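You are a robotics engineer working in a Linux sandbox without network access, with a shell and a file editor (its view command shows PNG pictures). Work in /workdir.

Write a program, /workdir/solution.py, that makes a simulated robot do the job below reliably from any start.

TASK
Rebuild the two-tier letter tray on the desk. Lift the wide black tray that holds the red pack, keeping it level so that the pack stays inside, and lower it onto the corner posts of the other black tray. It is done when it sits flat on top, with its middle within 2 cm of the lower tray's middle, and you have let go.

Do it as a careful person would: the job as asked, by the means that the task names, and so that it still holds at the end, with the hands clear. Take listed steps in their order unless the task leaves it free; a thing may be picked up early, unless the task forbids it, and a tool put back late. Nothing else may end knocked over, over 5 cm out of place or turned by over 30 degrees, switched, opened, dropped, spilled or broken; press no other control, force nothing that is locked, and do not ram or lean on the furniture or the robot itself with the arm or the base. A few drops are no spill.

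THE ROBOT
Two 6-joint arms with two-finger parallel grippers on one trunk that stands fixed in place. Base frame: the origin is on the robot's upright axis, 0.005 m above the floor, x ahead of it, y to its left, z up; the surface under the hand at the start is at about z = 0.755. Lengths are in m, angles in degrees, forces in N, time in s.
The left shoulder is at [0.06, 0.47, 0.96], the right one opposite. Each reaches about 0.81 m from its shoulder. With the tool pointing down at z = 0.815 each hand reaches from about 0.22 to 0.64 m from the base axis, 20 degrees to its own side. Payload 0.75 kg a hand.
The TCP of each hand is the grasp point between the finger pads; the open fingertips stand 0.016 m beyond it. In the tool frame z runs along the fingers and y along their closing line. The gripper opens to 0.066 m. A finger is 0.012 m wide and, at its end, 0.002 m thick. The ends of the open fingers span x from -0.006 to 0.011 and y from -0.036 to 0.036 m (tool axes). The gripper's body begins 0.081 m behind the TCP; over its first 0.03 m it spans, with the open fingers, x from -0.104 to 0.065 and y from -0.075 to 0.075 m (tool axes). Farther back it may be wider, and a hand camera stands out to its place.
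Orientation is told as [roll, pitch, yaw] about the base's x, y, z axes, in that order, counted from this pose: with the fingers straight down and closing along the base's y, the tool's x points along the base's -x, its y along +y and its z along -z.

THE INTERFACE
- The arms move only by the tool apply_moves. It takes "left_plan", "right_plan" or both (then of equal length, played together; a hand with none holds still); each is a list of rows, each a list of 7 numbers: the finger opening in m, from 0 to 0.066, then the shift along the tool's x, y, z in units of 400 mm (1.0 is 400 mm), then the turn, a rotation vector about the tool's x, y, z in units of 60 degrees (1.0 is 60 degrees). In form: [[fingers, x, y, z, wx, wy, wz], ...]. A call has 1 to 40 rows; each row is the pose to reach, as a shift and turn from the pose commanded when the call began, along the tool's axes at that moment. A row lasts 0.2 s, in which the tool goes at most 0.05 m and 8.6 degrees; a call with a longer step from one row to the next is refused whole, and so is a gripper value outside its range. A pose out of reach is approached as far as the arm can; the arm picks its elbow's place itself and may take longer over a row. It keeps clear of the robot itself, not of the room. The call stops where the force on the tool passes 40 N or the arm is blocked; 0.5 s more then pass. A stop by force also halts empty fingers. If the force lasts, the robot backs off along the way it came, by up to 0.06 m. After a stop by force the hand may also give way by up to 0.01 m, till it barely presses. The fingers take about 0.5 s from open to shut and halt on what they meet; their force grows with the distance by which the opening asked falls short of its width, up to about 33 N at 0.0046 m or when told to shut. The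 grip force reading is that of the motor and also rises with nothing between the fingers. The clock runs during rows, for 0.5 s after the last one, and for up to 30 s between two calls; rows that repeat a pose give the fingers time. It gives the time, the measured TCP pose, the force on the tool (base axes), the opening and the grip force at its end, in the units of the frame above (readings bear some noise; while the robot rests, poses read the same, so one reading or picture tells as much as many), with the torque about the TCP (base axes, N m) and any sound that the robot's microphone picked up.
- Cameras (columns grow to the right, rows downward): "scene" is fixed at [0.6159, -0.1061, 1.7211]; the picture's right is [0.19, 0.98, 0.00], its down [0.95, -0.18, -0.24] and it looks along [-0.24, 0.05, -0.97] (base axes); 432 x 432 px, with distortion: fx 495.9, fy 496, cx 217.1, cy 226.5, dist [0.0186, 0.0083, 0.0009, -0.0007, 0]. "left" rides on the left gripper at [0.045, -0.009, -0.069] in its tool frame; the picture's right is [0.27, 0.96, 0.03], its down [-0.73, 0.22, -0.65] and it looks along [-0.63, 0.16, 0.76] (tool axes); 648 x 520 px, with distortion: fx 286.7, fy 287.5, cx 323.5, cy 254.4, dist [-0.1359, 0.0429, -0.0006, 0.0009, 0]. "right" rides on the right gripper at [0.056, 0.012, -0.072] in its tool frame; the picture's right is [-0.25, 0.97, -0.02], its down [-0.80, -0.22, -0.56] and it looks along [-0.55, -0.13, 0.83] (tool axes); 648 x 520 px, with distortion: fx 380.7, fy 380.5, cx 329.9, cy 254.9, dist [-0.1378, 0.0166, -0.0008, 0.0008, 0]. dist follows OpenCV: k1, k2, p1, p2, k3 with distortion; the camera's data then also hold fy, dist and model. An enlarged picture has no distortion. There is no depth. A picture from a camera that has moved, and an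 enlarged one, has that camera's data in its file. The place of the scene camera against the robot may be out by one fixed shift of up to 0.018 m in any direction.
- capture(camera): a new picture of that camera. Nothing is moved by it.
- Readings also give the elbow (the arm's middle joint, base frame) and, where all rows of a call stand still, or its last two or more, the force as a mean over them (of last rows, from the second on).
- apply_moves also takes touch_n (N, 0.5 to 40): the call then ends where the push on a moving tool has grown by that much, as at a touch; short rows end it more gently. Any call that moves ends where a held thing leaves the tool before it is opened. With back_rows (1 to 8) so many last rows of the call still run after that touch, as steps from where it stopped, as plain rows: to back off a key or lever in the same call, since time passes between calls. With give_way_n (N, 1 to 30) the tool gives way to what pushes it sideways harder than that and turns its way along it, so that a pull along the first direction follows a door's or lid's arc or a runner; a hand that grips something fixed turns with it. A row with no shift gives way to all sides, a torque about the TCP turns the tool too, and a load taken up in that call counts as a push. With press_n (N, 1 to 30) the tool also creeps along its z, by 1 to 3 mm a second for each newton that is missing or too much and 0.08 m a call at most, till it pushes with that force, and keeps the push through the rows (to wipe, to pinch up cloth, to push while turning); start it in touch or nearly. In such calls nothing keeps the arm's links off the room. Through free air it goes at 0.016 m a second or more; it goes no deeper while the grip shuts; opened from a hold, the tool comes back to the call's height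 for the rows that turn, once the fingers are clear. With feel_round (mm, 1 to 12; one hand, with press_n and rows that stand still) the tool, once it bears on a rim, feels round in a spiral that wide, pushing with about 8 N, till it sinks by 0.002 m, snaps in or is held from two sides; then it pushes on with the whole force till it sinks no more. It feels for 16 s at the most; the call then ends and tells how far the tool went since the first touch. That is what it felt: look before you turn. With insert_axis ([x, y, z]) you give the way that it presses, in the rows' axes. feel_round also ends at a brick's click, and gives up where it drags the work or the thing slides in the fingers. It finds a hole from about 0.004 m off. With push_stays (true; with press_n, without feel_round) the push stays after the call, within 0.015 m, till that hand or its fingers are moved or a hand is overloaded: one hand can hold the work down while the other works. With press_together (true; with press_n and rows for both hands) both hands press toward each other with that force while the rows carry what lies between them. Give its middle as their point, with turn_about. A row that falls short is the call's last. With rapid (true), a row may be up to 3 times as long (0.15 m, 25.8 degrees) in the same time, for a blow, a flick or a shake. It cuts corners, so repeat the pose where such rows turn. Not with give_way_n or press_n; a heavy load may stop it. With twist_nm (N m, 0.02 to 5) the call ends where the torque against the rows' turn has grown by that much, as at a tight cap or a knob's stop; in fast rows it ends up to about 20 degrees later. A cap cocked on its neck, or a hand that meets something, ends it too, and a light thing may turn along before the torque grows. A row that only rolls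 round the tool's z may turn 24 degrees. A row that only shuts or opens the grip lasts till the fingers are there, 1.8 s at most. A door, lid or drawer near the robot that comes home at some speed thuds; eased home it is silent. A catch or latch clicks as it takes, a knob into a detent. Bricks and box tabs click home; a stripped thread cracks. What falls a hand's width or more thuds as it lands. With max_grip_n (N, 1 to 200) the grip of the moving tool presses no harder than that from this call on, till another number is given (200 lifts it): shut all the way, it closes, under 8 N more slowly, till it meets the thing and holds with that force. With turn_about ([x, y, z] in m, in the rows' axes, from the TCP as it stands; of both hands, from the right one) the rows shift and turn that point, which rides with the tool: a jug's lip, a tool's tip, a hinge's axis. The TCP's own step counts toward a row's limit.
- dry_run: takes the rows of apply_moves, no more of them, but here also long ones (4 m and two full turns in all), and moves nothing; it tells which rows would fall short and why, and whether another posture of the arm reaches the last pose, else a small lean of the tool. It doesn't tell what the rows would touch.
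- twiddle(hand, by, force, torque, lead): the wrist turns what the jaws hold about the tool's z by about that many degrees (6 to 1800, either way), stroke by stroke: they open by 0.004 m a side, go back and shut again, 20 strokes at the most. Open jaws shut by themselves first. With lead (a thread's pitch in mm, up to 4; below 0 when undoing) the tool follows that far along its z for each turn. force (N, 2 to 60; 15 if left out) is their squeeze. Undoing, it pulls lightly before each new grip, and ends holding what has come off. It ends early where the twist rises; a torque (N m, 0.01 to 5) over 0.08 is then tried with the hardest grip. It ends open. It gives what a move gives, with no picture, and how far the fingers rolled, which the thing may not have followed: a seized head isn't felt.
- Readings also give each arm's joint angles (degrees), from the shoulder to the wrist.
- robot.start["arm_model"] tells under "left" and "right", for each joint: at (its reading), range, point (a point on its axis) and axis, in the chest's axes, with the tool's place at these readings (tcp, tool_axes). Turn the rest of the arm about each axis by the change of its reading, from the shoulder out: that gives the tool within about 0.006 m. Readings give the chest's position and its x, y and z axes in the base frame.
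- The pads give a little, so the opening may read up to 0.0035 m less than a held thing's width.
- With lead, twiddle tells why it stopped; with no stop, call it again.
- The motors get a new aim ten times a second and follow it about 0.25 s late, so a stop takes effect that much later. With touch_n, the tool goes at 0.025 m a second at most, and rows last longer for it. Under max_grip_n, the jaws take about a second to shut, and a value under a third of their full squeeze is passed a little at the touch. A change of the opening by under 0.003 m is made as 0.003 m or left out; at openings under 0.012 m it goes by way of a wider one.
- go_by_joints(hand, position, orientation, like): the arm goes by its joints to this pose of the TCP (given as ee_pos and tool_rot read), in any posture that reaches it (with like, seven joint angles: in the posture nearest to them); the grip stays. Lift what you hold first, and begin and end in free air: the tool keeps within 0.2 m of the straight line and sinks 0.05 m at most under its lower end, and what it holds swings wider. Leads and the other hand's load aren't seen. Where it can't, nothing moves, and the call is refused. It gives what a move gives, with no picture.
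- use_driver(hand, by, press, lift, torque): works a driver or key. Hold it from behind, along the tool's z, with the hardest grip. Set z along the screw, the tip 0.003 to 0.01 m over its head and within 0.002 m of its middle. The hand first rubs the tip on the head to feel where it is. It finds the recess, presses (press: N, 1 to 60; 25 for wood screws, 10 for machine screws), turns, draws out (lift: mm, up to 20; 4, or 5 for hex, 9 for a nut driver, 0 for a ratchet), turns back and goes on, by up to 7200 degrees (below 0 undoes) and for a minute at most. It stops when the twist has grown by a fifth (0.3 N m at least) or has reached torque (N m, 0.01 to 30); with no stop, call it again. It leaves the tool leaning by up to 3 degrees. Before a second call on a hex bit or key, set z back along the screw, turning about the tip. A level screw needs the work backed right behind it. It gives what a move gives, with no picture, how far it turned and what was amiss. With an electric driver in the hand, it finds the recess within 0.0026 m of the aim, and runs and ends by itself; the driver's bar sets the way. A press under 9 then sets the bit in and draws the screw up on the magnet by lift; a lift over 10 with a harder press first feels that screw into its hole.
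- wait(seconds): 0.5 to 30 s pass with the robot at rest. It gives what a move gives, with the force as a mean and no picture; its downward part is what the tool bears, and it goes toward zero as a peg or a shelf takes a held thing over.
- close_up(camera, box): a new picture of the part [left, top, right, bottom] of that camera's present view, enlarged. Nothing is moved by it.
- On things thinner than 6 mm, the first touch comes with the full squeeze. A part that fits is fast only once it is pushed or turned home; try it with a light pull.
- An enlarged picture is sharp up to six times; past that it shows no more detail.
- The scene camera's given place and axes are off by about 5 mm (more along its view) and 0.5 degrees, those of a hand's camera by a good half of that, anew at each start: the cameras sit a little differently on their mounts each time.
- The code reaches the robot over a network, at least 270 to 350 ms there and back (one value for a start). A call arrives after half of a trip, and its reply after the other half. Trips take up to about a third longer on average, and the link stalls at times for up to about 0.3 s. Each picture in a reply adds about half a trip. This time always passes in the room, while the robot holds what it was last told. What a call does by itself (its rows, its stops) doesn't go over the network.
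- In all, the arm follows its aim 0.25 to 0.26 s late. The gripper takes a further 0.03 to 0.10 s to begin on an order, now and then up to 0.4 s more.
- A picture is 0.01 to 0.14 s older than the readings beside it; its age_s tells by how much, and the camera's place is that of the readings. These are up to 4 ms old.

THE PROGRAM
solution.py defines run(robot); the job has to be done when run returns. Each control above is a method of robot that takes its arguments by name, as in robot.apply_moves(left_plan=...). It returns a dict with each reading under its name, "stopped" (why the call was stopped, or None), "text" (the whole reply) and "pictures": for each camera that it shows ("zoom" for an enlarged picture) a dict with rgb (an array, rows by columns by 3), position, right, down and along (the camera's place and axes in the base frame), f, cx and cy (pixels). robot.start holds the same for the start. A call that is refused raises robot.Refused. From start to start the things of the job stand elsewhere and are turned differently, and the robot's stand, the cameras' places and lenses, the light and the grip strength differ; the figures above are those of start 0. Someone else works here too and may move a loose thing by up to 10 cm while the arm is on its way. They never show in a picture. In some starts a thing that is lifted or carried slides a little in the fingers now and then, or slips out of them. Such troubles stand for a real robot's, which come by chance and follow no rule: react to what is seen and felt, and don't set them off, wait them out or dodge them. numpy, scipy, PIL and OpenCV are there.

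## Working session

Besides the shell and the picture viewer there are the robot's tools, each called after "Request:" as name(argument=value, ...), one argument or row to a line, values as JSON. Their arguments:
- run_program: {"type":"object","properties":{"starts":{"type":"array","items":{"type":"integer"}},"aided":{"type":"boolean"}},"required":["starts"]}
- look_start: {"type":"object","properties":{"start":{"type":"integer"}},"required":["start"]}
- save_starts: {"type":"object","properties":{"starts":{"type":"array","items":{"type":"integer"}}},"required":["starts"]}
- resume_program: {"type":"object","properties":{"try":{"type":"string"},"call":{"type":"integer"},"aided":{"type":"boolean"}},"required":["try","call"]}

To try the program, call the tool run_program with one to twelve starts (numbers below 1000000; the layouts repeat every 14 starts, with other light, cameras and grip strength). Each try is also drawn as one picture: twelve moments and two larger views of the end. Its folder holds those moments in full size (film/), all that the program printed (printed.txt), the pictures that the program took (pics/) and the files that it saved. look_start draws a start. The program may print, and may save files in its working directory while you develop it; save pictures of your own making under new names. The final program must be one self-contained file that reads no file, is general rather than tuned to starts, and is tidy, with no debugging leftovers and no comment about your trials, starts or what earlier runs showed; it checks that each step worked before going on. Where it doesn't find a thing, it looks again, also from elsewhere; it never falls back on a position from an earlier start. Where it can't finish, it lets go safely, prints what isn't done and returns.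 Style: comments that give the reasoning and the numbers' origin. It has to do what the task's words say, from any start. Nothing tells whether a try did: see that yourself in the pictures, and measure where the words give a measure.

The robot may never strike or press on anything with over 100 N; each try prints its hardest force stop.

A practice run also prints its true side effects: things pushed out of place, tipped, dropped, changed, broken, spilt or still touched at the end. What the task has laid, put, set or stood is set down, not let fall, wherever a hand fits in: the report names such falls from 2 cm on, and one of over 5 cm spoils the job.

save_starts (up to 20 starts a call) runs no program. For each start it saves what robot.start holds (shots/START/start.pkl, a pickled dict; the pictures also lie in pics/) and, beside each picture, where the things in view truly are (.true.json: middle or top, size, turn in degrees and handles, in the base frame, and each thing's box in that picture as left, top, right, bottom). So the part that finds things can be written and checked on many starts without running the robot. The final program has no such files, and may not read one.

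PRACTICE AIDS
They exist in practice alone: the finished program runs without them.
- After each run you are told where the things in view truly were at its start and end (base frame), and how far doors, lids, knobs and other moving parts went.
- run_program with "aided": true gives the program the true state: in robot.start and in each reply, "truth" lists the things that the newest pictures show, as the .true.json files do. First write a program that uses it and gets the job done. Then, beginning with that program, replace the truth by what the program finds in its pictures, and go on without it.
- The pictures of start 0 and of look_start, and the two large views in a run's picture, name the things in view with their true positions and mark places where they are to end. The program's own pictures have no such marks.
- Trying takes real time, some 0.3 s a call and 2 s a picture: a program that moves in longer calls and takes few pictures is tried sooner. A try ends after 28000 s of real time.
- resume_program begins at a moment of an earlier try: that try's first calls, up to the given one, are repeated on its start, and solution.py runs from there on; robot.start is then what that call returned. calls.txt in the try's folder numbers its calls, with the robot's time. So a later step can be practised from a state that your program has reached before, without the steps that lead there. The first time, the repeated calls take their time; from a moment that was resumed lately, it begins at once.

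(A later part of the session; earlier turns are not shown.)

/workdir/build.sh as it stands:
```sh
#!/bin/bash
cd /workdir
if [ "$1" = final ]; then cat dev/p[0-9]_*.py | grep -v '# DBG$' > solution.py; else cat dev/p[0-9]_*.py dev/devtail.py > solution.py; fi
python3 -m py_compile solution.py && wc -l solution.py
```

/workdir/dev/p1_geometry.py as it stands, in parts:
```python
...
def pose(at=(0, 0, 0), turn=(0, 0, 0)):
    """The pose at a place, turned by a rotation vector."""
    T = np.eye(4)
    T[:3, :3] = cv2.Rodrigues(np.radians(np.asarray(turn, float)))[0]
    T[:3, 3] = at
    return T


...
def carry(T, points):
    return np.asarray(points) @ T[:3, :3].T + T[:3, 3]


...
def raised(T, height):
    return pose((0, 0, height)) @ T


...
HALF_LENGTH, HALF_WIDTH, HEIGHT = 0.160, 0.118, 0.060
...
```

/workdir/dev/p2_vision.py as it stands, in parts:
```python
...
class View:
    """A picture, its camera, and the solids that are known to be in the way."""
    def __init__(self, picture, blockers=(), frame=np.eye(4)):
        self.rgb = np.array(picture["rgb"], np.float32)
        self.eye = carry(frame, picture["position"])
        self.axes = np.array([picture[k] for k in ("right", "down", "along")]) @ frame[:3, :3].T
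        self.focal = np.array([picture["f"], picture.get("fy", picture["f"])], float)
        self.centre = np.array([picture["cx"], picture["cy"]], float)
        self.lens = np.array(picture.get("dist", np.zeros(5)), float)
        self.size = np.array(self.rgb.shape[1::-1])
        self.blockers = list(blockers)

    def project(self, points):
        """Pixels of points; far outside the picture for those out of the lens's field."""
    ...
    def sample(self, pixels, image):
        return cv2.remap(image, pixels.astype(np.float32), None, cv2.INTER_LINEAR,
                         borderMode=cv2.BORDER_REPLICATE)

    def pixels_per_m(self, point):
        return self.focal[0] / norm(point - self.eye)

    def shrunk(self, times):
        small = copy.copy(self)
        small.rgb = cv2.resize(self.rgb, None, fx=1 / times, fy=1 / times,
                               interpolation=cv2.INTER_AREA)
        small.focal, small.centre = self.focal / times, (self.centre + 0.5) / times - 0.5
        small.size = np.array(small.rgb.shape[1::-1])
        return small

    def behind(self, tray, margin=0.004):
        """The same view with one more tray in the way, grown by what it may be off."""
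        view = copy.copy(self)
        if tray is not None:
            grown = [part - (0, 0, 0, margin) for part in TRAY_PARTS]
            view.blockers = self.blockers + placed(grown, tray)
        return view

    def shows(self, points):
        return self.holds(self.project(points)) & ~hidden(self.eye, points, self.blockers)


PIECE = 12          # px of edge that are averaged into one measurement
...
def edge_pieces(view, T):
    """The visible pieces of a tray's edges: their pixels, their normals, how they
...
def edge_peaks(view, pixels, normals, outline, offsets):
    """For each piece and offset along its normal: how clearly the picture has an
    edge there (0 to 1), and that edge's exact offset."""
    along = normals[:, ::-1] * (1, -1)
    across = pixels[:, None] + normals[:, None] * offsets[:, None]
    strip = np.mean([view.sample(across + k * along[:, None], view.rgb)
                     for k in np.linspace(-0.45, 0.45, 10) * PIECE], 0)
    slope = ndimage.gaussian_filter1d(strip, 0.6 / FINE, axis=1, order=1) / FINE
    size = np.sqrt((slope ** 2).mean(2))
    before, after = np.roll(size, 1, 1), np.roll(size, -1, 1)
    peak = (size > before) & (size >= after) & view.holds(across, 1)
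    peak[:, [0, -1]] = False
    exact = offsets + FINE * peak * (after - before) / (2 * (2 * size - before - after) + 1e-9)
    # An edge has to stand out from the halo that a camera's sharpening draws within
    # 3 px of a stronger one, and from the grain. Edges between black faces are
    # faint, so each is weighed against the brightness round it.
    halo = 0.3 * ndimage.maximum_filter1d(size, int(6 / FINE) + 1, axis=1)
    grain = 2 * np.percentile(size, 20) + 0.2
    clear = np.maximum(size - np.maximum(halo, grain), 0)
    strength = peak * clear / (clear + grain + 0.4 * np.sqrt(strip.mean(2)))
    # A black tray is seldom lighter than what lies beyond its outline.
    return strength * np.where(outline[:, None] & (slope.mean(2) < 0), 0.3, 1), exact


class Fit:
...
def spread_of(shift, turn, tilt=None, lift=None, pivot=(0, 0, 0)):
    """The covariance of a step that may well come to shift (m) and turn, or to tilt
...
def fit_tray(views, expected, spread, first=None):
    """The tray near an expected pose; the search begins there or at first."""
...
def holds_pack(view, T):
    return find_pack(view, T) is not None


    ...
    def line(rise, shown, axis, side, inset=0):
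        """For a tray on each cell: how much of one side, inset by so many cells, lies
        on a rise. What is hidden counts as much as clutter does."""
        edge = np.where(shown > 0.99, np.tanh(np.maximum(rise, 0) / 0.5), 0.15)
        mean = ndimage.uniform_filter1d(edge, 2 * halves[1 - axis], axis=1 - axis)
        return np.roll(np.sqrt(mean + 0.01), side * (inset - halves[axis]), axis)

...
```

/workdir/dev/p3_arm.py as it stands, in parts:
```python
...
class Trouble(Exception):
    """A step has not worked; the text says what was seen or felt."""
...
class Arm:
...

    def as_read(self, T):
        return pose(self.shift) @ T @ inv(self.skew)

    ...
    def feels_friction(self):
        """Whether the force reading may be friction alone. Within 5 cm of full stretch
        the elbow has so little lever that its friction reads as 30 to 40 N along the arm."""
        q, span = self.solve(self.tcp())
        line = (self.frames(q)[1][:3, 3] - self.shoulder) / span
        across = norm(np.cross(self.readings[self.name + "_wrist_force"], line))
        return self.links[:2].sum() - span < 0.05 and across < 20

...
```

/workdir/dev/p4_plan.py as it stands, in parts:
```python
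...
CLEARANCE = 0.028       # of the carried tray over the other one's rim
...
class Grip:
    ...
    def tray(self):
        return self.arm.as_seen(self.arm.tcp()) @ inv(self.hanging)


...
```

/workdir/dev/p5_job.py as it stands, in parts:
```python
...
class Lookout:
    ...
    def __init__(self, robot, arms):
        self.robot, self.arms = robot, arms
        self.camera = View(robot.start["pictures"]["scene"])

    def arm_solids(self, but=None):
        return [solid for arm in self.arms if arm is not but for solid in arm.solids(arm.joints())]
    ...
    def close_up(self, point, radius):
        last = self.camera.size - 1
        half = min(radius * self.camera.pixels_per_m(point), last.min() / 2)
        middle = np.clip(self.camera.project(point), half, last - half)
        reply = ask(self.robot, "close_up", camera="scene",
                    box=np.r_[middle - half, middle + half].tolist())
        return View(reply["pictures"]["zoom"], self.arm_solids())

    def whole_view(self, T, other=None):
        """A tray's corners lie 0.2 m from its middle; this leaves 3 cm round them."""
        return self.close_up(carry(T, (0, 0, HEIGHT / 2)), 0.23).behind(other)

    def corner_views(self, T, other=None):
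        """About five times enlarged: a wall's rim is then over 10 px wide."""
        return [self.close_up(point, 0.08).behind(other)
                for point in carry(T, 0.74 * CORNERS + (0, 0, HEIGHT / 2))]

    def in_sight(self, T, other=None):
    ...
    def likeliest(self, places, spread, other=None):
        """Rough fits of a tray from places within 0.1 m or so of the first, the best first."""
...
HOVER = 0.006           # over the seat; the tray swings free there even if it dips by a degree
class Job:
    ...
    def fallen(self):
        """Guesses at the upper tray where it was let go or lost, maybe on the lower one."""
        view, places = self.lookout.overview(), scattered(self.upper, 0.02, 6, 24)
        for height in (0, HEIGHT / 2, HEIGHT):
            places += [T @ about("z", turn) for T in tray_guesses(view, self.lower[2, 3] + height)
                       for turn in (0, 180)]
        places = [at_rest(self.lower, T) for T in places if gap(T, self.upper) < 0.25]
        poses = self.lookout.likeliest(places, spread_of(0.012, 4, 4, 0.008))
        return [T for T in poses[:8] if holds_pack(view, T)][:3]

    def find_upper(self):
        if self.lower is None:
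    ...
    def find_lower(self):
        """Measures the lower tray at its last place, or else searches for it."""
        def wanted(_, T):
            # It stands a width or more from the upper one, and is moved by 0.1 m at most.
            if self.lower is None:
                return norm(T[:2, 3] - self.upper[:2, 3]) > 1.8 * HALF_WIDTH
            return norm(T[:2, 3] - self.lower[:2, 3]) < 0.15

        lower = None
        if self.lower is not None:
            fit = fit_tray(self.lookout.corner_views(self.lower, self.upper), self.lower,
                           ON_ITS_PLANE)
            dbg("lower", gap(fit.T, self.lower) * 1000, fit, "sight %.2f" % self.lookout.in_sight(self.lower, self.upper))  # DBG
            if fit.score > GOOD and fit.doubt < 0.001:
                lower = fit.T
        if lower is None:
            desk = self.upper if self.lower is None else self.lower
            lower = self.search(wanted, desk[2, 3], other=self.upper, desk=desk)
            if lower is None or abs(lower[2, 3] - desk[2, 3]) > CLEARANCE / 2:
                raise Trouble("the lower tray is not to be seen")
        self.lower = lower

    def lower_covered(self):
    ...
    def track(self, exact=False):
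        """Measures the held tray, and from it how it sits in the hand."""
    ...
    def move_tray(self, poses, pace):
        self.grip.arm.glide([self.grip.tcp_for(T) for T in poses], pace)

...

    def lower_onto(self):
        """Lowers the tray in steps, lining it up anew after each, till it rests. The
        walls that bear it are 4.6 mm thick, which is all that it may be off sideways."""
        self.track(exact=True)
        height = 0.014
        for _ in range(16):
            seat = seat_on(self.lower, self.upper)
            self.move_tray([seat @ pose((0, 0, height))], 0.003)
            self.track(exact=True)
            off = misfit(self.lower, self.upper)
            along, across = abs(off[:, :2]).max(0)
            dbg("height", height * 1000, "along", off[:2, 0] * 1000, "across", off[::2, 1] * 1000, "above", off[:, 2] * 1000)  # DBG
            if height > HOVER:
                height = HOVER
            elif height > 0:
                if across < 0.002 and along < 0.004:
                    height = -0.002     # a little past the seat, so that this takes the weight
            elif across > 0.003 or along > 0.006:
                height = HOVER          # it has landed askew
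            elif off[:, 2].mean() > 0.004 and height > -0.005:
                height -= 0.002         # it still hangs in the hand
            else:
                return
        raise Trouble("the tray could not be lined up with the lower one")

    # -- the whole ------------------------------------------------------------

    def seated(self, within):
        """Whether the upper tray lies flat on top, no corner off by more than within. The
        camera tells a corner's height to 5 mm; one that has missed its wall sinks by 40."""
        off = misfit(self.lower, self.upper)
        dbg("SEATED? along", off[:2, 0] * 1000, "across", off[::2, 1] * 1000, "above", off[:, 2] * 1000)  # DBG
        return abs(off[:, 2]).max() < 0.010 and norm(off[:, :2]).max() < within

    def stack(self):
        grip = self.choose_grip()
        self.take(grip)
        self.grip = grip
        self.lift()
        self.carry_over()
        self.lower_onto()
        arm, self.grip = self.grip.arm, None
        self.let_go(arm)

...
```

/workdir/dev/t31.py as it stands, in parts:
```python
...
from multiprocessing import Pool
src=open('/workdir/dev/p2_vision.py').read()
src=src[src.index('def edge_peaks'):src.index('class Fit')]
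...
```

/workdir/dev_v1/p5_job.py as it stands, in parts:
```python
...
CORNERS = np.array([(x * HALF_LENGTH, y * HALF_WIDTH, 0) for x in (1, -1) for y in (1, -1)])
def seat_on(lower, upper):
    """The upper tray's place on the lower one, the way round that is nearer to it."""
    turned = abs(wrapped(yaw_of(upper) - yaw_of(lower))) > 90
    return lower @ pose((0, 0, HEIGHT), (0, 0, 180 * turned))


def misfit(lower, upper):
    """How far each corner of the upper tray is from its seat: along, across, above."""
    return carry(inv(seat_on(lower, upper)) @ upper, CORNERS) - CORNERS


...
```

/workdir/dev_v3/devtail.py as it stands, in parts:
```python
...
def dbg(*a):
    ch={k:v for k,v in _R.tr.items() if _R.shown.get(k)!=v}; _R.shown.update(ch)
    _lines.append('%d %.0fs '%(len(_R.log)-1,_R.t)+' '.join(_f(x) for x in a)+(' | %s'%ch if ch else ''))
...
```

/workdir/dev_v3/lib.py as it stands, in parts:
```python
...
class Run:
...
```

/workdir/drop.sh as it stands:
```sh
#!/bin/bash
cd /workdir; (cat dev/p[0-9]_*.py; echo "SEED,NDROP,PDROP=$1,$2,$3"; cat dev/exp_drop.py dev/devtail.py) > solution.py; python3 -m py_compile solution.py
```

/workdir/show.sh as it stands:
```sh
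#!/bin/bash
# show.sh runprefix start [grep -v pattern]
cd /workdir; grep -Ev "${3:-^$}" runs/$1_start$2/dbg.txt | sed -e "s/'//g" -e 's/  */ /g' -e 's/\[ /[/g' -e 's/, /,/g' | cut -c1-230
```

```bash
cd /workdir && cat > /tmp/edit2.py <<'E'
def edit(p, pairs):
    s=open(p).read()
    for a,b in pairs:
        assert s.count(a)==1,(p,s.count(a),a)
        s=s.replace(a,b)
    open(p,'w').write(s)

edit('dev/p2_vision.py',[
('''        self.blockers = list(blockers)
''','''        self.blockers = list(blockers)
        self.heeded = np.ones(self.rgb.shape[:2], np.float32)       # 0 where edges don't count
'''),
('''        small.rgb = cv2.resize(self.rgb, None, fx=1 / times, fy=1 / times,
                               interpolation=cv2.INTER_AREA)
''','''        small.rgb, small.heeded = (
            cv2.resize(image, None, fx=1 / times, fy=1 / times, interpolation=cv2.INTER_AREA)
            for image in (self.rgb, self.heeded))
'''),
('''    def shows(self, points):
''','''    def blind_to(self, lower, upper):
        """The same view without a 3 mm band along the lower tray's outline, where that
        shows past the upper tray. The upper one's model might else be drawn to it."""
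        if lower is None:
            return self
        view = copy.copy(self)
        view.heeded = self.heeded.copy()
        band = max(round(0.003 * self.pixels_per_m(lower[:3, 3])), 3)
        pixels, normals, _, outline = edge_pieces(self.behind(upper), lower)
        for middle, half in zip(pixels[outline], normals[outline, ::-1] * (1, -1) * PIECE / 2):
            ends = np.rint([middle - half, middle + half]).astype(int).tolist()
            cv2.line(view.heeded, *ends, 0, band)
        return view

    def shows(self, points):
'''),
('''    peak[:, [0, -1]] = False
''','''    peak &= view.sample(across, view.heeded) > 0.5
    peak[:, [0, -1]] = False
'''),
('''    # A black tray is seldom lighter than what lies beyond its outline.
    return strength * np.where(outline[:, None] & (slope.mean(2) < 0), 0.3, 1), exact
''','''    # Only where it glares is a black tray lighter than what lies beyond its outline.
    return strength * np.where(outline[:, None] & (slope.mean(2) < 0), 0.6, 1), exact
'''),
])

edit('dev/p3_arm.py',[
('''    def as_read(self, T):
''','''    def force(self):
        return self.readings[self.name + "_wrist_force"]

    def as_read(self, T):
'''),
('''np.cross(self.readings[self.name + "_wrist_force"], line)''','''np.cross(self.force(), line)'''),
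])

s=open('dev/p5_job.py').read()
old=s[s.index('    def lower_onto(self):'):s.index('    # -- the whole')]
edit('dev/p5_job.py',[
('''        self.camera = View(robot.start["pictures"]["scene"])
''','''        self.camera = View(robot.start["pictures"]["scene"])
        self.lower = None       # the lower tray, once it is known
'''),
('''    def whole_view(self, T, other=None):
''','''    def tray_view(self, T, point, radius, other):
        """A close-up of a point of the upper tray, or of the lower one behind the other."""
        view = self.close_up(carry(T, point), radius)
        return view.blind_to(self.lower, T) if other is None else view.behind(other)

    def whole_view(self, T, other=None):
'''),
('''        return self.close_up(carry(T, (0, 0, HEIGHT / 2)), 0.23).behind(other)
''','''        return self.tray_view(T, (0, 0, HEIGHT / 2), 0.23, other)
'''),
('''        return [self.close_up(point, 0.08).behind(other)
                for point in carry(T, 0.74 * CORNERS + (0, 0, HEIGHT / 2))]
''','''        return [self.tray_view(T, point, 0.08, other)
                for point in 0.74 * CORNERS + (0, 0, HEIGHT / 2)]
'''),
('''        poses = self.lookout.likeliest(places, spread_of(0.012, 4, 4, 0.008))
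        return [T for T in poses[:8] if holds_pack(view, T)][:3]
''','''        poses = self.lookout.likeliest(places, spread_of(0.012, 4, 4, 0.008))
        # The first place is straight down from where it was last seen.
        return [T for T in places[:1] + poses[:8] if holds_pack(view, T)][:4]
'''),
('''        self.lower = lower
''','''        self.lower = self.lookout.lower = lower
'''),
(old,'''    def lower_onto(self):
        """Lowers the tray in steps to its seat, lining it up anew after each. The walls
        that bear it are 4.6 mm thick, which is all that it may be off sideways."""
        self.track(exact=True)
        height = CLEARANCE / 2
        for _ in range(16):
            self.move_tray([seat_on(self.lower, self.upper) @ pose((0, 0, height))], 0.003)
            self.track(exact=True)
            along, across = abs(misfit(self.lower, self.upper)[:, :2]).max(0)
            off = misfit(self.lower, self.upper)  # DBG
            dbg("height", height * 1000, "along", off[:2, 0] * 1000, "across", off[::2, 1] * 1000, "above", off[:, 2] * 1000, self.grip.arm.force())  # DBG
            if height < 0 and across < 0.003 and along < 0.006:
                return
            lined_up = height == HOVER and across < 0.002 and along < 0.004
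            # It is aimed 2 mm past the seat, so that the seat takes the weight.
            height = -0.002 if lined_up else HOVER
        raise Trouble("the tray could not be lined up with the lower one")

    def bed_down(self):
        """Goes on down, 3 mm at a time, till the tray is seen or felt to rest. Friction
        alone reads as up to 8 N upward."""
        for _ in range(4):
            if misfit(self.lower, self.upper)[:, 2].mean() < 0.004 or self.grip.arm.force()[2] > 12:
                return
            dbg("BED DOWN")  # DBG
            self.move_tray([raised(self.upper, -0.003)], 0.003)
            self.track(exact=True)
        raise Trouble("the tray does not come to rest on the lower one")

'''),
('''        self.lower_onto()
''','''        self.lower_onto()
        self.bed_down()
'''),
])
E
python3 /tmp/edit2.py && ./build.sh && python3 - <<'E'
exec(open('/workdir/dev/lib.py').read())
R=Run('022_start731113'); L=max([f for f in R.fits if f[0]==15][:2],key=lambda f:f[6])[4]
T0=max([f for f in R.fits if f[0]==282],key=lambda f:f[6])[4]
vs=[R.view(i).blind_to(L,T0) for i in range(301,305)]; print([(v.heeded==0).sum() for v in vs], vs[2].shrunk(2).heeded.shape)
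f=fit_tray(vs,T0,spread_of(.005,1,.8,.013)); print(f.score,f.evidence,misfit(L,f.T)*1000)
E
```

```text
1519 solution.py
[np.int64(0), np.int64(0), np.int64(2565), np.int64(1662)] (216, 216)
1.3398361232795186 205.64333002203728 [[ 2.53 -0.32 -1.48]
 [ 2.33 -0.32 -0.38]
 [ 2.53 -0.05 -0.87]
 [ 2.33 -0.05  0.24]]
```

Request:
run_program(
  starts=[731113,90417,216,113,122],
  aided=true,
)

```text
start 731113: the program ran to its end; ended at 244 s after 195 calls; force stops 0; side effects: none; picture: runs/023_start731113/film.png
truly, at the start (base frame, m): upper letter tray middle [0.475, -0.246, 0.797], turned 1.0 degrees; lower letter tray middle [0.454, 0.09, 0.797], turned -179.0 degrees; order form middle [0.454, 0.09, 0.771], its own corners [[0.304, 0.193, 0.77], [0.307, -0.017, 0.771], [0.604, -0.012, 0.771], [0.601, 0.198, 0.77]], 100% lying open; memory stick pack middle [0.441, -0.227, 0.78], turned 11.0 degrees; HDMI cable box middle [0.737, 0.068, 0.898], turned 91.0 degrees; HDMI cable box middle [0.765, 0.068, 0.898], turned 91.0 degrees
truly, at the end (base frame, m): upper letter tray middle [0.454, 0.09, 0.857], turned -179.0 degrees; lower letter tray middle [0.454, 0.09, 0.797], turned -179.0 degrees; computer mouse middle [0.433, -0.748, 0.787], turned -69.0 degrees
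Done: the trays are stacked, the pack inside.

start 90417: the program ran to its end; ended at 251 s after 206 calls; force stops 0; side effects: none; picture: runs/023_start90417/film.png
truly, at the start (base frame, m): upper letter tray middle [0.475, -0.246, 0.797], turned 1.0 degrees; lower letter tray middle [0.454, 0.09, 0.797], turned -179.0 degrees; order form middle [0.454, 0.09, 0.771], its own corners [[0.304, 0.193, 0.77], [0.307, -0.017, 0.771], [0.604, -0.012, 0.771], [0.601, 0.198, 0.77]], 100% lying open; memory stick pack middle [0.441, -0.227, 0.78], turned 11.0 degrees; HDMI cable box middle [0.737, 0.068, 0.898], turned 91.0 degrees; HDMI cable box middle [0.765, 0.068, 0.898], turned 91.0 degrees
truly, at the end (base frame, m): upper letter tray middle [0.454, 0.089, 0.857], turned -179.0 degrees; lower letter tray middle [0.454, 0.09, 0.797], turned -179.0 degrees; computer mouse middle [0.433, -0.748, 0.787], turned -69.0 degrees
Done: the trays are stacked, the pack inside.

start 216: the program ran to its end; ended at 232 s after 179 calls; force stops 0; side effects: none; picture: runs/023_start216/film.png
truly, at the start (base frame, m): upper letter tray middle [0.507, -0.317, 0.784], turned -4.0 degrees; lower letter tray middle [0.51, 0.048, 0.783], turned 85.0 degrees; order form middle [0.51, 0.048, 0.757], its own corners [[0.628, 0.186, 0.757], [0.419, 0.205, 0.757], [0.392, -0.09, 0.757], [0.601, -0.11, 0.757]], 100% lying open; memory stick pack middle [0.475, -0.295, 0.766], turned 6.0 degrees; HDMI cable box middle [0.691, 0.056, 0.892], turned 84.0 degrees; HDMI cable box middle [0.722, 0.053, 0.892], turned 84.0 degrees; cable display middle [0.761, 0.047, 0.91], turned 84.0 degrees; HDMI cable box middle [0.752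, 0.05, 0.892], turned 84.0 degrees; prepaid card middle [0.696, -0.095, 0.754], turned 45.0 degrees; HDMI cable box middle [0.783, 0.047, 0.892], turned 84.0 degrees
truly, at the end (base frame, m): upper letter tray middle [0.509, 0.049, 0.843], turned 85.0 degrees; lower letter tray middle [0.51, 0.048, 0.783], turned 85.0 degrees; computer mouse middle [0.374, -0.748, 0.772], turned -40.0 degrees
Backing off: the tray has slid too far in the fingers.
Done: the trays are stacked, the pack inside.

start 113: the program ran to its end; ended at 165 s after 132 calls; force stops 0; side effects: none; picture: runs/023_start113/film.png
truly, at the start (base frame, m): upper letter tray middle [0.57, -0.324, 0.786], turned 2.0 degrees; lower letter tray middle [0.478, -0.032, 0.786], turned -177.0 degrees; order form middle [0.478, -0.032, 0.759], its own corners [[0.324, 0.065, 0.759], [0.335, -0.145, 0.759], [0.632, -0.13, 0.759], [0.621, 0.08, 0.759]], 100% lying open; memory stick pack middle [0.535, -0.306, 0.768], turned 12.0 degrees; prepaid card middle [0.733, -0.074, 0.756], turned 15.0 degrees; HDMI cable box middle [0.784, 0.084, 0.887], turned 73.0 degrees; computer mouse middle [0.476, -0.768, 0.774], turned -89.0 degrees
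truly, at the end (base frame, m): upper letter tray middle [0.479, -0.033, 0.846], turned -177.0 degrees; lower letter tray middle [0.478, -0.032, 0.786], turned -177.0 degrees
Done: the trays are stacked, the pack inside.

start 122: the program ran to its end; ended at 151 s after 118 calls; force stops 0; side effects: none; picture: runs/023_start122/film.png
truly, at the start (base frame, m): upper letter tray middle [0.462, -0.177, 0.796], turned 6.0 degrees; lower letter tray middle [0.435, 0.13, 0.796], turned -2.0 degrees; order form middle [0.435, 0.13, 0.769], its own corners [[0.58, 0.02, 0.769], [0.587, 0.229, 0.769], [0.29, 0.239, 0.77], [0.283, 0.03, 0.769]], 100% lying open; memory stick pack middle [0.426, -0.161, 0.778], turned 16.0 degrees; HDMI cable box middle [0.743, 0.188, 0.901], turned 92.0 degrees; prepaid card middle [0.693, 0.02, 0.766], turned 71.0 degrees
truly, at the end (base frame, m): upper letter tray middle [0.435, 0.129, 0.856], turned -2.0 degrees; lower letter tray middle [0.435, 0.13, 0.796], turned -2.0 degrees; memory stick pack middle [0.401, 0.15, 0.838], turned 8.0 degrees
Done: the trays are stacked, the pack inside.
```

```bash
cd /workdir && for s in 731113 90417; do echo == $s; ./show.sh 023 $s ' (stayed|rough|track|slip.) ' | awk '/height 14/{p=1} p' | cut -c1-150; done; ./show.sh 023 216 | grep -B6 -A5 TROUBLE | cut -c1-170
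```

```text
== 731113
145 182s height 14.0 along [-2.0 -1.4] across [1.2 0.3] above [18.5 18.4 19.9 19.9] [2.6,-1.3,2.9]
151 188s exact [0.5 -0.1 0.1 0.0 -0.1 0.1] <s0.97 d0.3 q1.43 e210> @(459 98 866 -178.8 0.9)
151 188s height 6.0 along [-0.6 -0.5] across [0.1 -0.0] above [7.0 7.1 9.1 9.3] [1.8,-1.8,4.3]
157 193s exact [-0.4 0.7 -1.3 0.6 0.9 -0.1] <s0.95 d0.3 q1.47 e224> @(459 97 857 -178.9 0.3)
157 193s height -2.0 along [0.5 0.3] across [0.0 0.4] above [0.5 2.3 -2.9 -1.1] [1.6,-1.8,8.3]
167 210s fine [<s0.96 d0.3 q1.35 e174>,<s0.64 d0.3 q1.07 e119>] @(457 98 855 -179.0 0.7)
172 210s fine [<s0.97 d0.3 q1.35 e173>,<s0.54 d0.4 q1.01 e99>] @(457 98 855 -179.0 0.6)
177 210s fine [<s0.59 d0.5 q0.77 e22>,<s0.57 d0.6 q0.85 e44>] @(463 114 818 0.3 16.9)
182 210s fine [<s0.59 d0.6 q0.81 e31>,<s0.63 d0.6 q1.05 e101>] @(465 105 838 0.7 5.9)
188 210s fine [<s0.97 d0.3 q1.37 e180>,<s0.68 d0.4 q0.95 e69>] @(457 98 855 -179.0 0.8)
195 210s SEATED? along [1.8 1.1] across [-0.9 0.1] above [-3.8 -1.4 -3.3 -0.8]
195 210s END
== 90417
160 196s height 14.0 along [-3.2 -1.4] across [1.9 -0.5] above [19.1 18.9 20.8 20.6] [2.6,-1.2,3.5]
166 202s exact [0.3 0.4 -0.3 0.5 0.1 0.1] <s0.91 d0.3 q1.33 e175> @(452 87 869 -179.5 0.9)
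166 202s height 6.0 along [0.0 -0.7] across [0.3 1.3] above [7.5 8.3 9.9 10.7] [1.3,-2.7,3.7]
172 208s exact [-0.4 -0.1 -0.4 0.4 0.5 -0.1] <s0.83 d0.3 q1.39 e157> @(452 87 860 -179.2 0.1)
172 208s height -2.0 along [0.1 0.4] across [1.0 0.6] above [1.8 2.7 -1.3 -0.4] [1.0,-1.8,3.4]
182 220s fine [<s0.95 d0.3 q1.29 e156>,<s0.66 d0.3 q0.95 e78>] @(452 88 859 -179.4 0.3)
187 220s fine [<s0.96 d0.3 q1.31 e159>,<s0.69 d0.3 q0.93 e74>] @(452 88 859 -179.3 0.4)
192 220s fine [<s0.72 d0.5 q0.97 e77>,<s0.68 d0.6 q0.88 e53>] @(451 104 819 -179.8 24.5)
204 220s fine [<s0.96 d0.3 q1.29 e156>,<s0.75 d0.4 q0.78 e24>] @(452 88 859 -179.3 0.4)
206 220s SEATED? along [0.2 0.3] across [0.5 0.4] above [-0.5 -0.8 -0.9 -1.2]
206 220s END
25 36s stayed 2.4 <s0.98 d0.5 q1.72 e69> sight 0.54 | {u: (508,-315,784,-4,0)}
27 40s track [-2.4 3.8 -14.4 4.2 -1.6 0.3] <s0.98 d2.7 q1.50 e53> @(511 -320 788 -3.9 4.3) | {u: (505,-317,784,-4,0)}
29 43s track [1.6 0.9 -3.5 -0.3 -2.1 1.1] <s0.90 d2.9 q1.46 e46> @(508 -318 859 -3.5 1.6) | {u: (504,-317,850,-4,4)}
31 45s track [-0.1 -0.7 -1.2 -0.4 -0.1 0.1] <s0.89 d3.0 q1.53 e48> @(512 -318 871 -4.0 0.4) | {u: (508,-316,864,-5,5)}
31 45s slip? [0.7 -5.3 -12.3 -2.7 3.9 -0.8] <s1.00 d3.2 q1.73 e59> @(515 -321 860 -5.0 4.3)
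35 45s exact [1.3 -5.3 -11.1 -3.0 3.7 -0.7] <s1.00 d0.9 q1.85 e140> @(515 -321 861 -4.9 4.3)
35 45s TROUBLE the tray has slid too far in the fingers
37 52s track [-0.4 -0.1 -1.3 0.3 0.2 -0.0] <s1.00 d2.8 q1.72 e59> @(515 -321 860 -4.9 4.3)
37 52s put down @(513 -322 780 -5.0 0.4)
44 66s rough [<s1.00 d1.8 q1.76 e119>,<s0.92 d2.1 q1.43 e85>] @(512 -322 780 -6.5 0.1) | {u: (505,-317,784,-6,0)}
48 66s fine [<s0.95 d0.4 q1.71 e256>,<s0.82 d0.5 q1.32 e163>] @(512 -321 781 -6.4 0.2)
53 66s lower 0.1 <s1.00 d0.2 q1.69 e286> sight 1.00
```

```bash
cd /workdir && ./drop.sh 11 1 0.22 && echo ok
```

```text
ok
```

Request:
run_program(
  starts=[211,215,217,219,221,224],
  aided=true,
)

```text
start 211: the program ran to its end; ended at 253 s after 191 calls; force stops 0; side effects: none; picture: runs/024_start211/film.png
truly, at the start (base frame, m): upper letter tray middle [0.57, -0.324, 0.786], turned 2.0 degrees; lower letter tray middle [0.478, -0.032, 0.786], turned -177.0 degrees; order form middle [0.478, -0.032, 0.759], its own corners [[0.324, 0.065, 0.759], [0.335, -0.145, 0.759], [0.632, -0.13, 0.759], [0.621, 0.08, 0.759]], 100% lying open; memory stick pack middle [0.535, -0.306, 0.768], turned 12.0 degrees
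truly, at the end (base frame, m): upper letter tray middle [0.48, -0.032, 0.846], turned -177.0 degrees; lower letter tray middle [0.478, -0.032, 0.786], turned -177.0 degrees
Backing off: the right arm was stopped: stopped in row 6 (right hand): the held thing left the tool; the commanded pose is now the measured one.
Backing off: the right fingers are 0.0 mm apart, which is not the wall's thickness.
Done: the trays are stacked, the pack inside.

start 215: the program ran to its end; ended at 288 s after 200 calls; force stops 0; side effects: none; picture: runs/024_start215/film.png
truly, at the start (base frame, m): upper letter tray middle [0.475, -0.246, 0.797], turned 1.0 degrees; lower letter tray middle [0.454, 0.09, 0.797], turned -179.0 degrees; memory stick pack middle [0.441, -0.227, 0.78], turned 11.0 degrees; order form middle [0.454, 0.09, 0.771], its own corners [[0.304, 0.193, 0.77], [0.307, -0.017, 0.771], [0.604, -0.012, 0.771], [0.601, 0.198, 0.77]], 100% lying open; HDMI cable box middle [0.737, 0.068, 0.898], turned 91.0 degrees; HDMI cable box middle [0.765, 0.068, 0.898], turned 91.0 degrees
truly, at the end (base frame, m): upper letter tray middle [0.455, 0.091, 0.857], turned -179.0 degrees; lower letter tray middle [0.455, 0.092, 0.797], turned -179.0 degrees; computer mouse middle [0.433, -0.748, 0.787], turned -69.0 degrees
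Backing off: the tray has slid too far in the fingers.
Done: the trays are stacked, the pack inside.

start 217: the program ran to its end; ended at 331 s after 224 calls; force stops 0; side effects: none; picture: runs/024_start217/film.png
truly, at the start (base frame, m): upper letter tray middle [0.484, -0.175, 0.788], turned 4.0 degrees; lower letter tray middle [0.466, 0.132, 0.788], turned -5.0 degrees; order form middle [0.466, 0.132, 0.762], its own corners [[0.604, 0.013, 0.761], [0.623, 0.223, 0.762], [0.328, 0.25, 0.762], [0.309, 0.041, 0.761]], 100% lying open; memory stick pack middle [0.449, -0.157, 0.771], turned 14.0 degrees; HDMI cable box middle [0.745, 0.189, 0.886], turned 99.0 degrees; prepaid card middle [0.694, 0.032, 0.759], turned 90.0 degrees
truly, at the end (base frame, m): upper letter tray middle [0.468, 0.129, 0.848], turned -5.0 degrees; lower letter tray middle [0.466, 0.132, 0.788], turned -5.0 degrees; computer mouse middle [0.458, -0.648, 0.777], turned -96.0 degrees
Backing off: the right arm was stopped: stopped in row 5 (right hand): the held thing left the tool; the commanded pose is now the measured one.
Backing off: the right fingers are 0.0 mm apart, which is not the wall's thickness.
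Backing off: the right arm was stopped: stopped in row 7 (right hand): the held thing left the tool; the commanded pose is now the measured one.
Done: the trays are stacked, the pack inside.

start 219: the program ran to its end; ended at 310 s after 227 calls; force stops 0; side effects: none; picture: runs/024_start219/film.png
truly, at the start (base frame, m): upper letter tray middle [0.505, -0.25, 0.781], turned 2.0 degrees; lower letter tray middle [0.467, 0.058, 0.78], turned 91.0 degrees; order form middle [0.467, 0.058, 0.754], its own corners [[0.57, 0.208, 0.754], [0.36, 0.205, 0.754], [0.365, -0.092, 0.754], [0.575, -0.088, 0.754]], 100% lying open; memory stick pack middle [0.471, -0.23, 0.763], turned 12.0 degrees; HDMI cable box middle [0.758, 0.097, 0.886], turned 80.0 degrees; HDMI cable box middle [0.785, 0.092, 0.886], turned 80.0 degrees; prepaid card middle [0.723, -0.073, 0.751], turned 69.0 degrees
truly, at the end (base frame, m): upper letter tray middle [0.456, 0.084, 0.84], turned 86.0 degrees; lower letter tray middle [0.456, 0.083, 0.78], turned 86.0 degrees
Backing off: the tray has slid too far in the fingers.
Backing off: the right fingers are 0.0 mm apart, which is not the wall's thickness.
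Backing off: the right arm was stopped: stopped in row 8 (right hand): the held thing left the tool; the commanded pose is now the measured one.
Done: the trays are stacked, the pack inside.

start 221: the program ran to its end; ended at 105 s after 74 calls; force stops 0; side effects: none; picture: runs/024_start221/film.png
truly, at the start (base frame, m): upper letter tray middle [0.508, -0.051, 0.79], turned -1.0 degrees; lower letter tray middle [0.529, 0.26, 0.79], turned -5.0 degrees; memory stick pack middle [0.474, -0.03, 0.772], turned 9.0 degrees; order form middle [0.529, 0.26, 0.763], its own corners [[0.667, 0.141, 0.763], [0.687, 0.35, 0.763], [0.391, 0.378, 0.763], [0.371, 0.169, 0.763]], 100% lying open
truly, at the end (base frame, m): upper letter tray middle [0.533, 0.258, 0.85], turned -6.0 degrees; lower letter tray middle [0.529, 0.259, 0.79], turned -5.0 degrees; computer mouse middle [0.478, -0.515, 0.778], turned -57.0 degrees; memory stick pack middle [0.501, 0.281, 0.832], turned 4.0 degrees
Backing off: the tray has slid too far in the fingers.
Done: the trays are stacked, the pack inside.

start 224: the program ran to its end; ended at 216 s after 157 calls; force stops 0; side effects: none; picture: runs/024_start224/film.png
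truly, at the start (base frame, m): upper letter tray middle [0.536, -0.27, 0.785], turned 3.0 degrees; lower letter tray middle [0.454, 0.06, 0.785], turned -84.0 degrees; memory stick pack middle [0.501, -0.252, 0.768], turned 13.0 degrees; order form middle [0.454, 0.06, 0.758], its own corners [[0.364, -0.098, 0.758], [0.573, -0.077, 0.759], [0.543, 0.219, 0.759], [0.334, 0.197, 0.758]], 100% lying open; HDMI cable box middle [0.721, 0.075, 0.895], turned 100.0 degrees; HDMI cable box middle [0.751, 0.081, 0.895], turned 100.0 degrees; cable display middle [0.792, 0.086, 0.914], turned 100.0 degrees; HDMI cable box middle [0.782, 0.086, 0.895], turned 100.0 degrees
truly, at the end (base frame, m): upper letter tray middle [0.455, 0.059, 0.845], turned -84.0 degrees; lower letter tray middle [0.454, 0.06, 0.785], turned -84.0 degrees
Backing off: the right fingers are 0.0 mm apart, which is not the wall's thickness.
Done: the trays are stacked, the pack inside.
```

```bash
cd /workdir && ./show.sh 024 219 | grep -E 'l: \(|TROUBLE|INJECT|put down' | sed 's/the commanded pose is now the measured one//' | cut -c1-190; ./build.sh final && awk 'length>100{print FILENAME": "FNR": "length}' solution.py; grep -n -E 'dbg|DBG|\bMM\b|pickle|open\(|truth' solution.py; sed -n '/^class Lookout/,$p' solution.py | sed -n '1,110p'
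```

```text
4 7s rough [<s0.94 d2.0 q1.42 e69>,<s1.00 d2.1 q1.82 e101>] @(497 -258 796 2.3 0.5) | {u: (505,-250,781,2,0),l: (467,58,780,91,0)}
41 50s TROUBLE the tray has slid too far in the fingers
43 55s put down @(487 -258 796 2.6 0.5)
88 124s INJECT DROP @(430 -181 882 53.0 0.0) lower @(459 50 794 91.3 0.5) | {u: (437,-172,867,53,1)}
90 128s TROUBLE the right fingers are 0.0 mm apart,which is not the walls thickness | {u: (438,-199,782,50,1),l: (464,78,780,89,0)}
130 185s TROUBLE the right arm was stopped: stopped in row 8 (right hand): the held thing left the tool;  | {u: (398,-199,782,49,1),l: (456,83,780,86,0)}
1457 solution.py
class Lookout:
    """The scene camera. It may be 2 cm off against the robot, but it is off alike for
    both trays, so it tells to a millimetre how they lie to each other."""

    def __init__(self, robot, arms):
        self.robot, self.arms = robot, arms
        self.camera = View(robot.start["pictures"]["scene"])
        self.lower = None       # the lower tray, once it is known

    def arm_solids(self, but=None):
        return [solid for arm in self.arms if arm is not but for solid in arm.solids(arm.joints())]

    def overview(self):
        reply = ask(self.robot, "capture", camera="scene")
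        return View(reply["pictures"]["scene"], self.arm_solids())

    def close_up(self, point, radius):
        last = self.camera.size - 1
        half = min(radius * self.camera.pixels_per_m(point), last.min() / 2)
        middle = np.clip(self.camera.project(point), half, last - half)
        reply = ask(self.robot, "close_up", camera="scene",
                    box=np.r_[middle - half, middle + half].tolist())
        return View(reply["pictures"]["zoom"], self.arm_solids())

    def tray_view(self, T, point, radius, other):
        """A close-up of a point of the upper tray, or of the lower one behind the other."""
        view = self.close_up(carry(T, point), radius)
        return view.blind_to(self.lower, T) if other is None else view.behind(other)

    def whole_view(self, T, other=None):
        """A tray's corners lie 0.2 m from its middle; this leaves 3 cm round them."""
        return self.tray_view(T, (0, 0, HEIGHT / 2), 0.23, other)

    def corner_views(self, T, other=None):
        """About five times enlarged: a wall's rim is then over 10 px wide."""
        return [self.tray_view(T, point, 0.08, other)
                for point in 0.74 * CORNERS + (0, 0, HEIGHT / 2)]

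    def in_sight(self, T, other=None):
        """The share of a tray's rim that nothing known hides."""
        view = self.camera.behind(other)
        view.blockers = view.blockers + self.arm_solids()
        return view.shows(carry(T, RIM_POINTS)).mean()

    def stayed(self, T, within, other=None):
        """Whether a tray is still where it was seen, to within so much (m). One picture
        may mix up a wall's two edges, so in doubt the corners decide."""
        def agree(views):
            fit = fit_tray(views, T, ON_ITS_PLANE)
            return fit.score > FAIR and gap(T, fit.T) < within + 2 * min(fit.doubt, 0.003)

        return agree([self.whole_view(T, other)]) or agree(self.corner_views(T, other))

    def likeliest(self, places, spread, other=None):
        """Rough fits of a tray from places within 0.1 m or so of the first, the best first."""
        view = self.close_up(places[0][:3, 3], 0.33).behind(other)
        fits = [fit_tray([view], T, spread) for T in places]
        poses = []
        for fit in sorted(fits, key=lambda fit: -fit.evidence):
            if fit.evidence > 0 and all(outline_gap(fit.T, T) > 0.01 for T in poses):
                poses.append(fit.T)
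        return poses

    def measure(self, guess, other=None, desk=None):
        """The exact pose of a tray near a guess, whichever way round it lies. Given a
        pose on the desk, the model is held to that plane; else it might sink till its
        rim fits the smaller sheet inside the tray."""
        def fit(views, T, shift, turn):
            if desk is not None:
                standing = desk @ levelled(inv(desk) @ T, 0)
                return fit_tray(views, standing, spread_of(shift, turn, 0.2, 0.0015), T)
            # A guess that leans is less sure of its lean.
            return fit_tray(views, T, spread_of(shift, turn, 0.8 + tilt_of(guess) / 4, 0.013))

        view = self.whole_view(guess, other)
        rough = [fit([view], guess @ about("z", turn), 0.01, 2) for turn in (0, 180)]
        if best_of(rough).score < FAIR:
            return Fit(guess)
        views = self.corner_views(best_of(rough).T, other)
        fine = [fit(views, start.T, 0.005, 1) for start in rough]
        return best_of(fine)

    def confirm(self, guesses, other=None, desk=None):
        """Measures at one guess after another till a fit is sure. The best pose, or None."""
        found = []
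        for guess in guesses:
            fit = self.measure(guess, other, desk)
            if fit.score > GOOD and fit.doubt < 0.003:
                found.append(fit)
                if fit.score > SURE:
                    break
        return best_of(found).T if found else None


# ---------------------------------------------------------------------------
# The job
# ---------------------------------------------------------------------------

ROUNDS = 10             # a slip or a moved tray costs one
HOVER = 0.006           # over the seat; the tray swings free there even if it dips by a degree


class Job:
    def __init__(self, robot):
        readings = dict(robot.start)
        self.arms = [Arm(robot, readings, name) for name in ("left", "right")]
        self.lookout = Lookout(robot, self.arms)
        self.upper = self.lower = None      # the trays, as last seen
        self.pack = None                    # the pack's face, in the upper tray's frame
        self.grip = None                    # what carries the upper tray now
```

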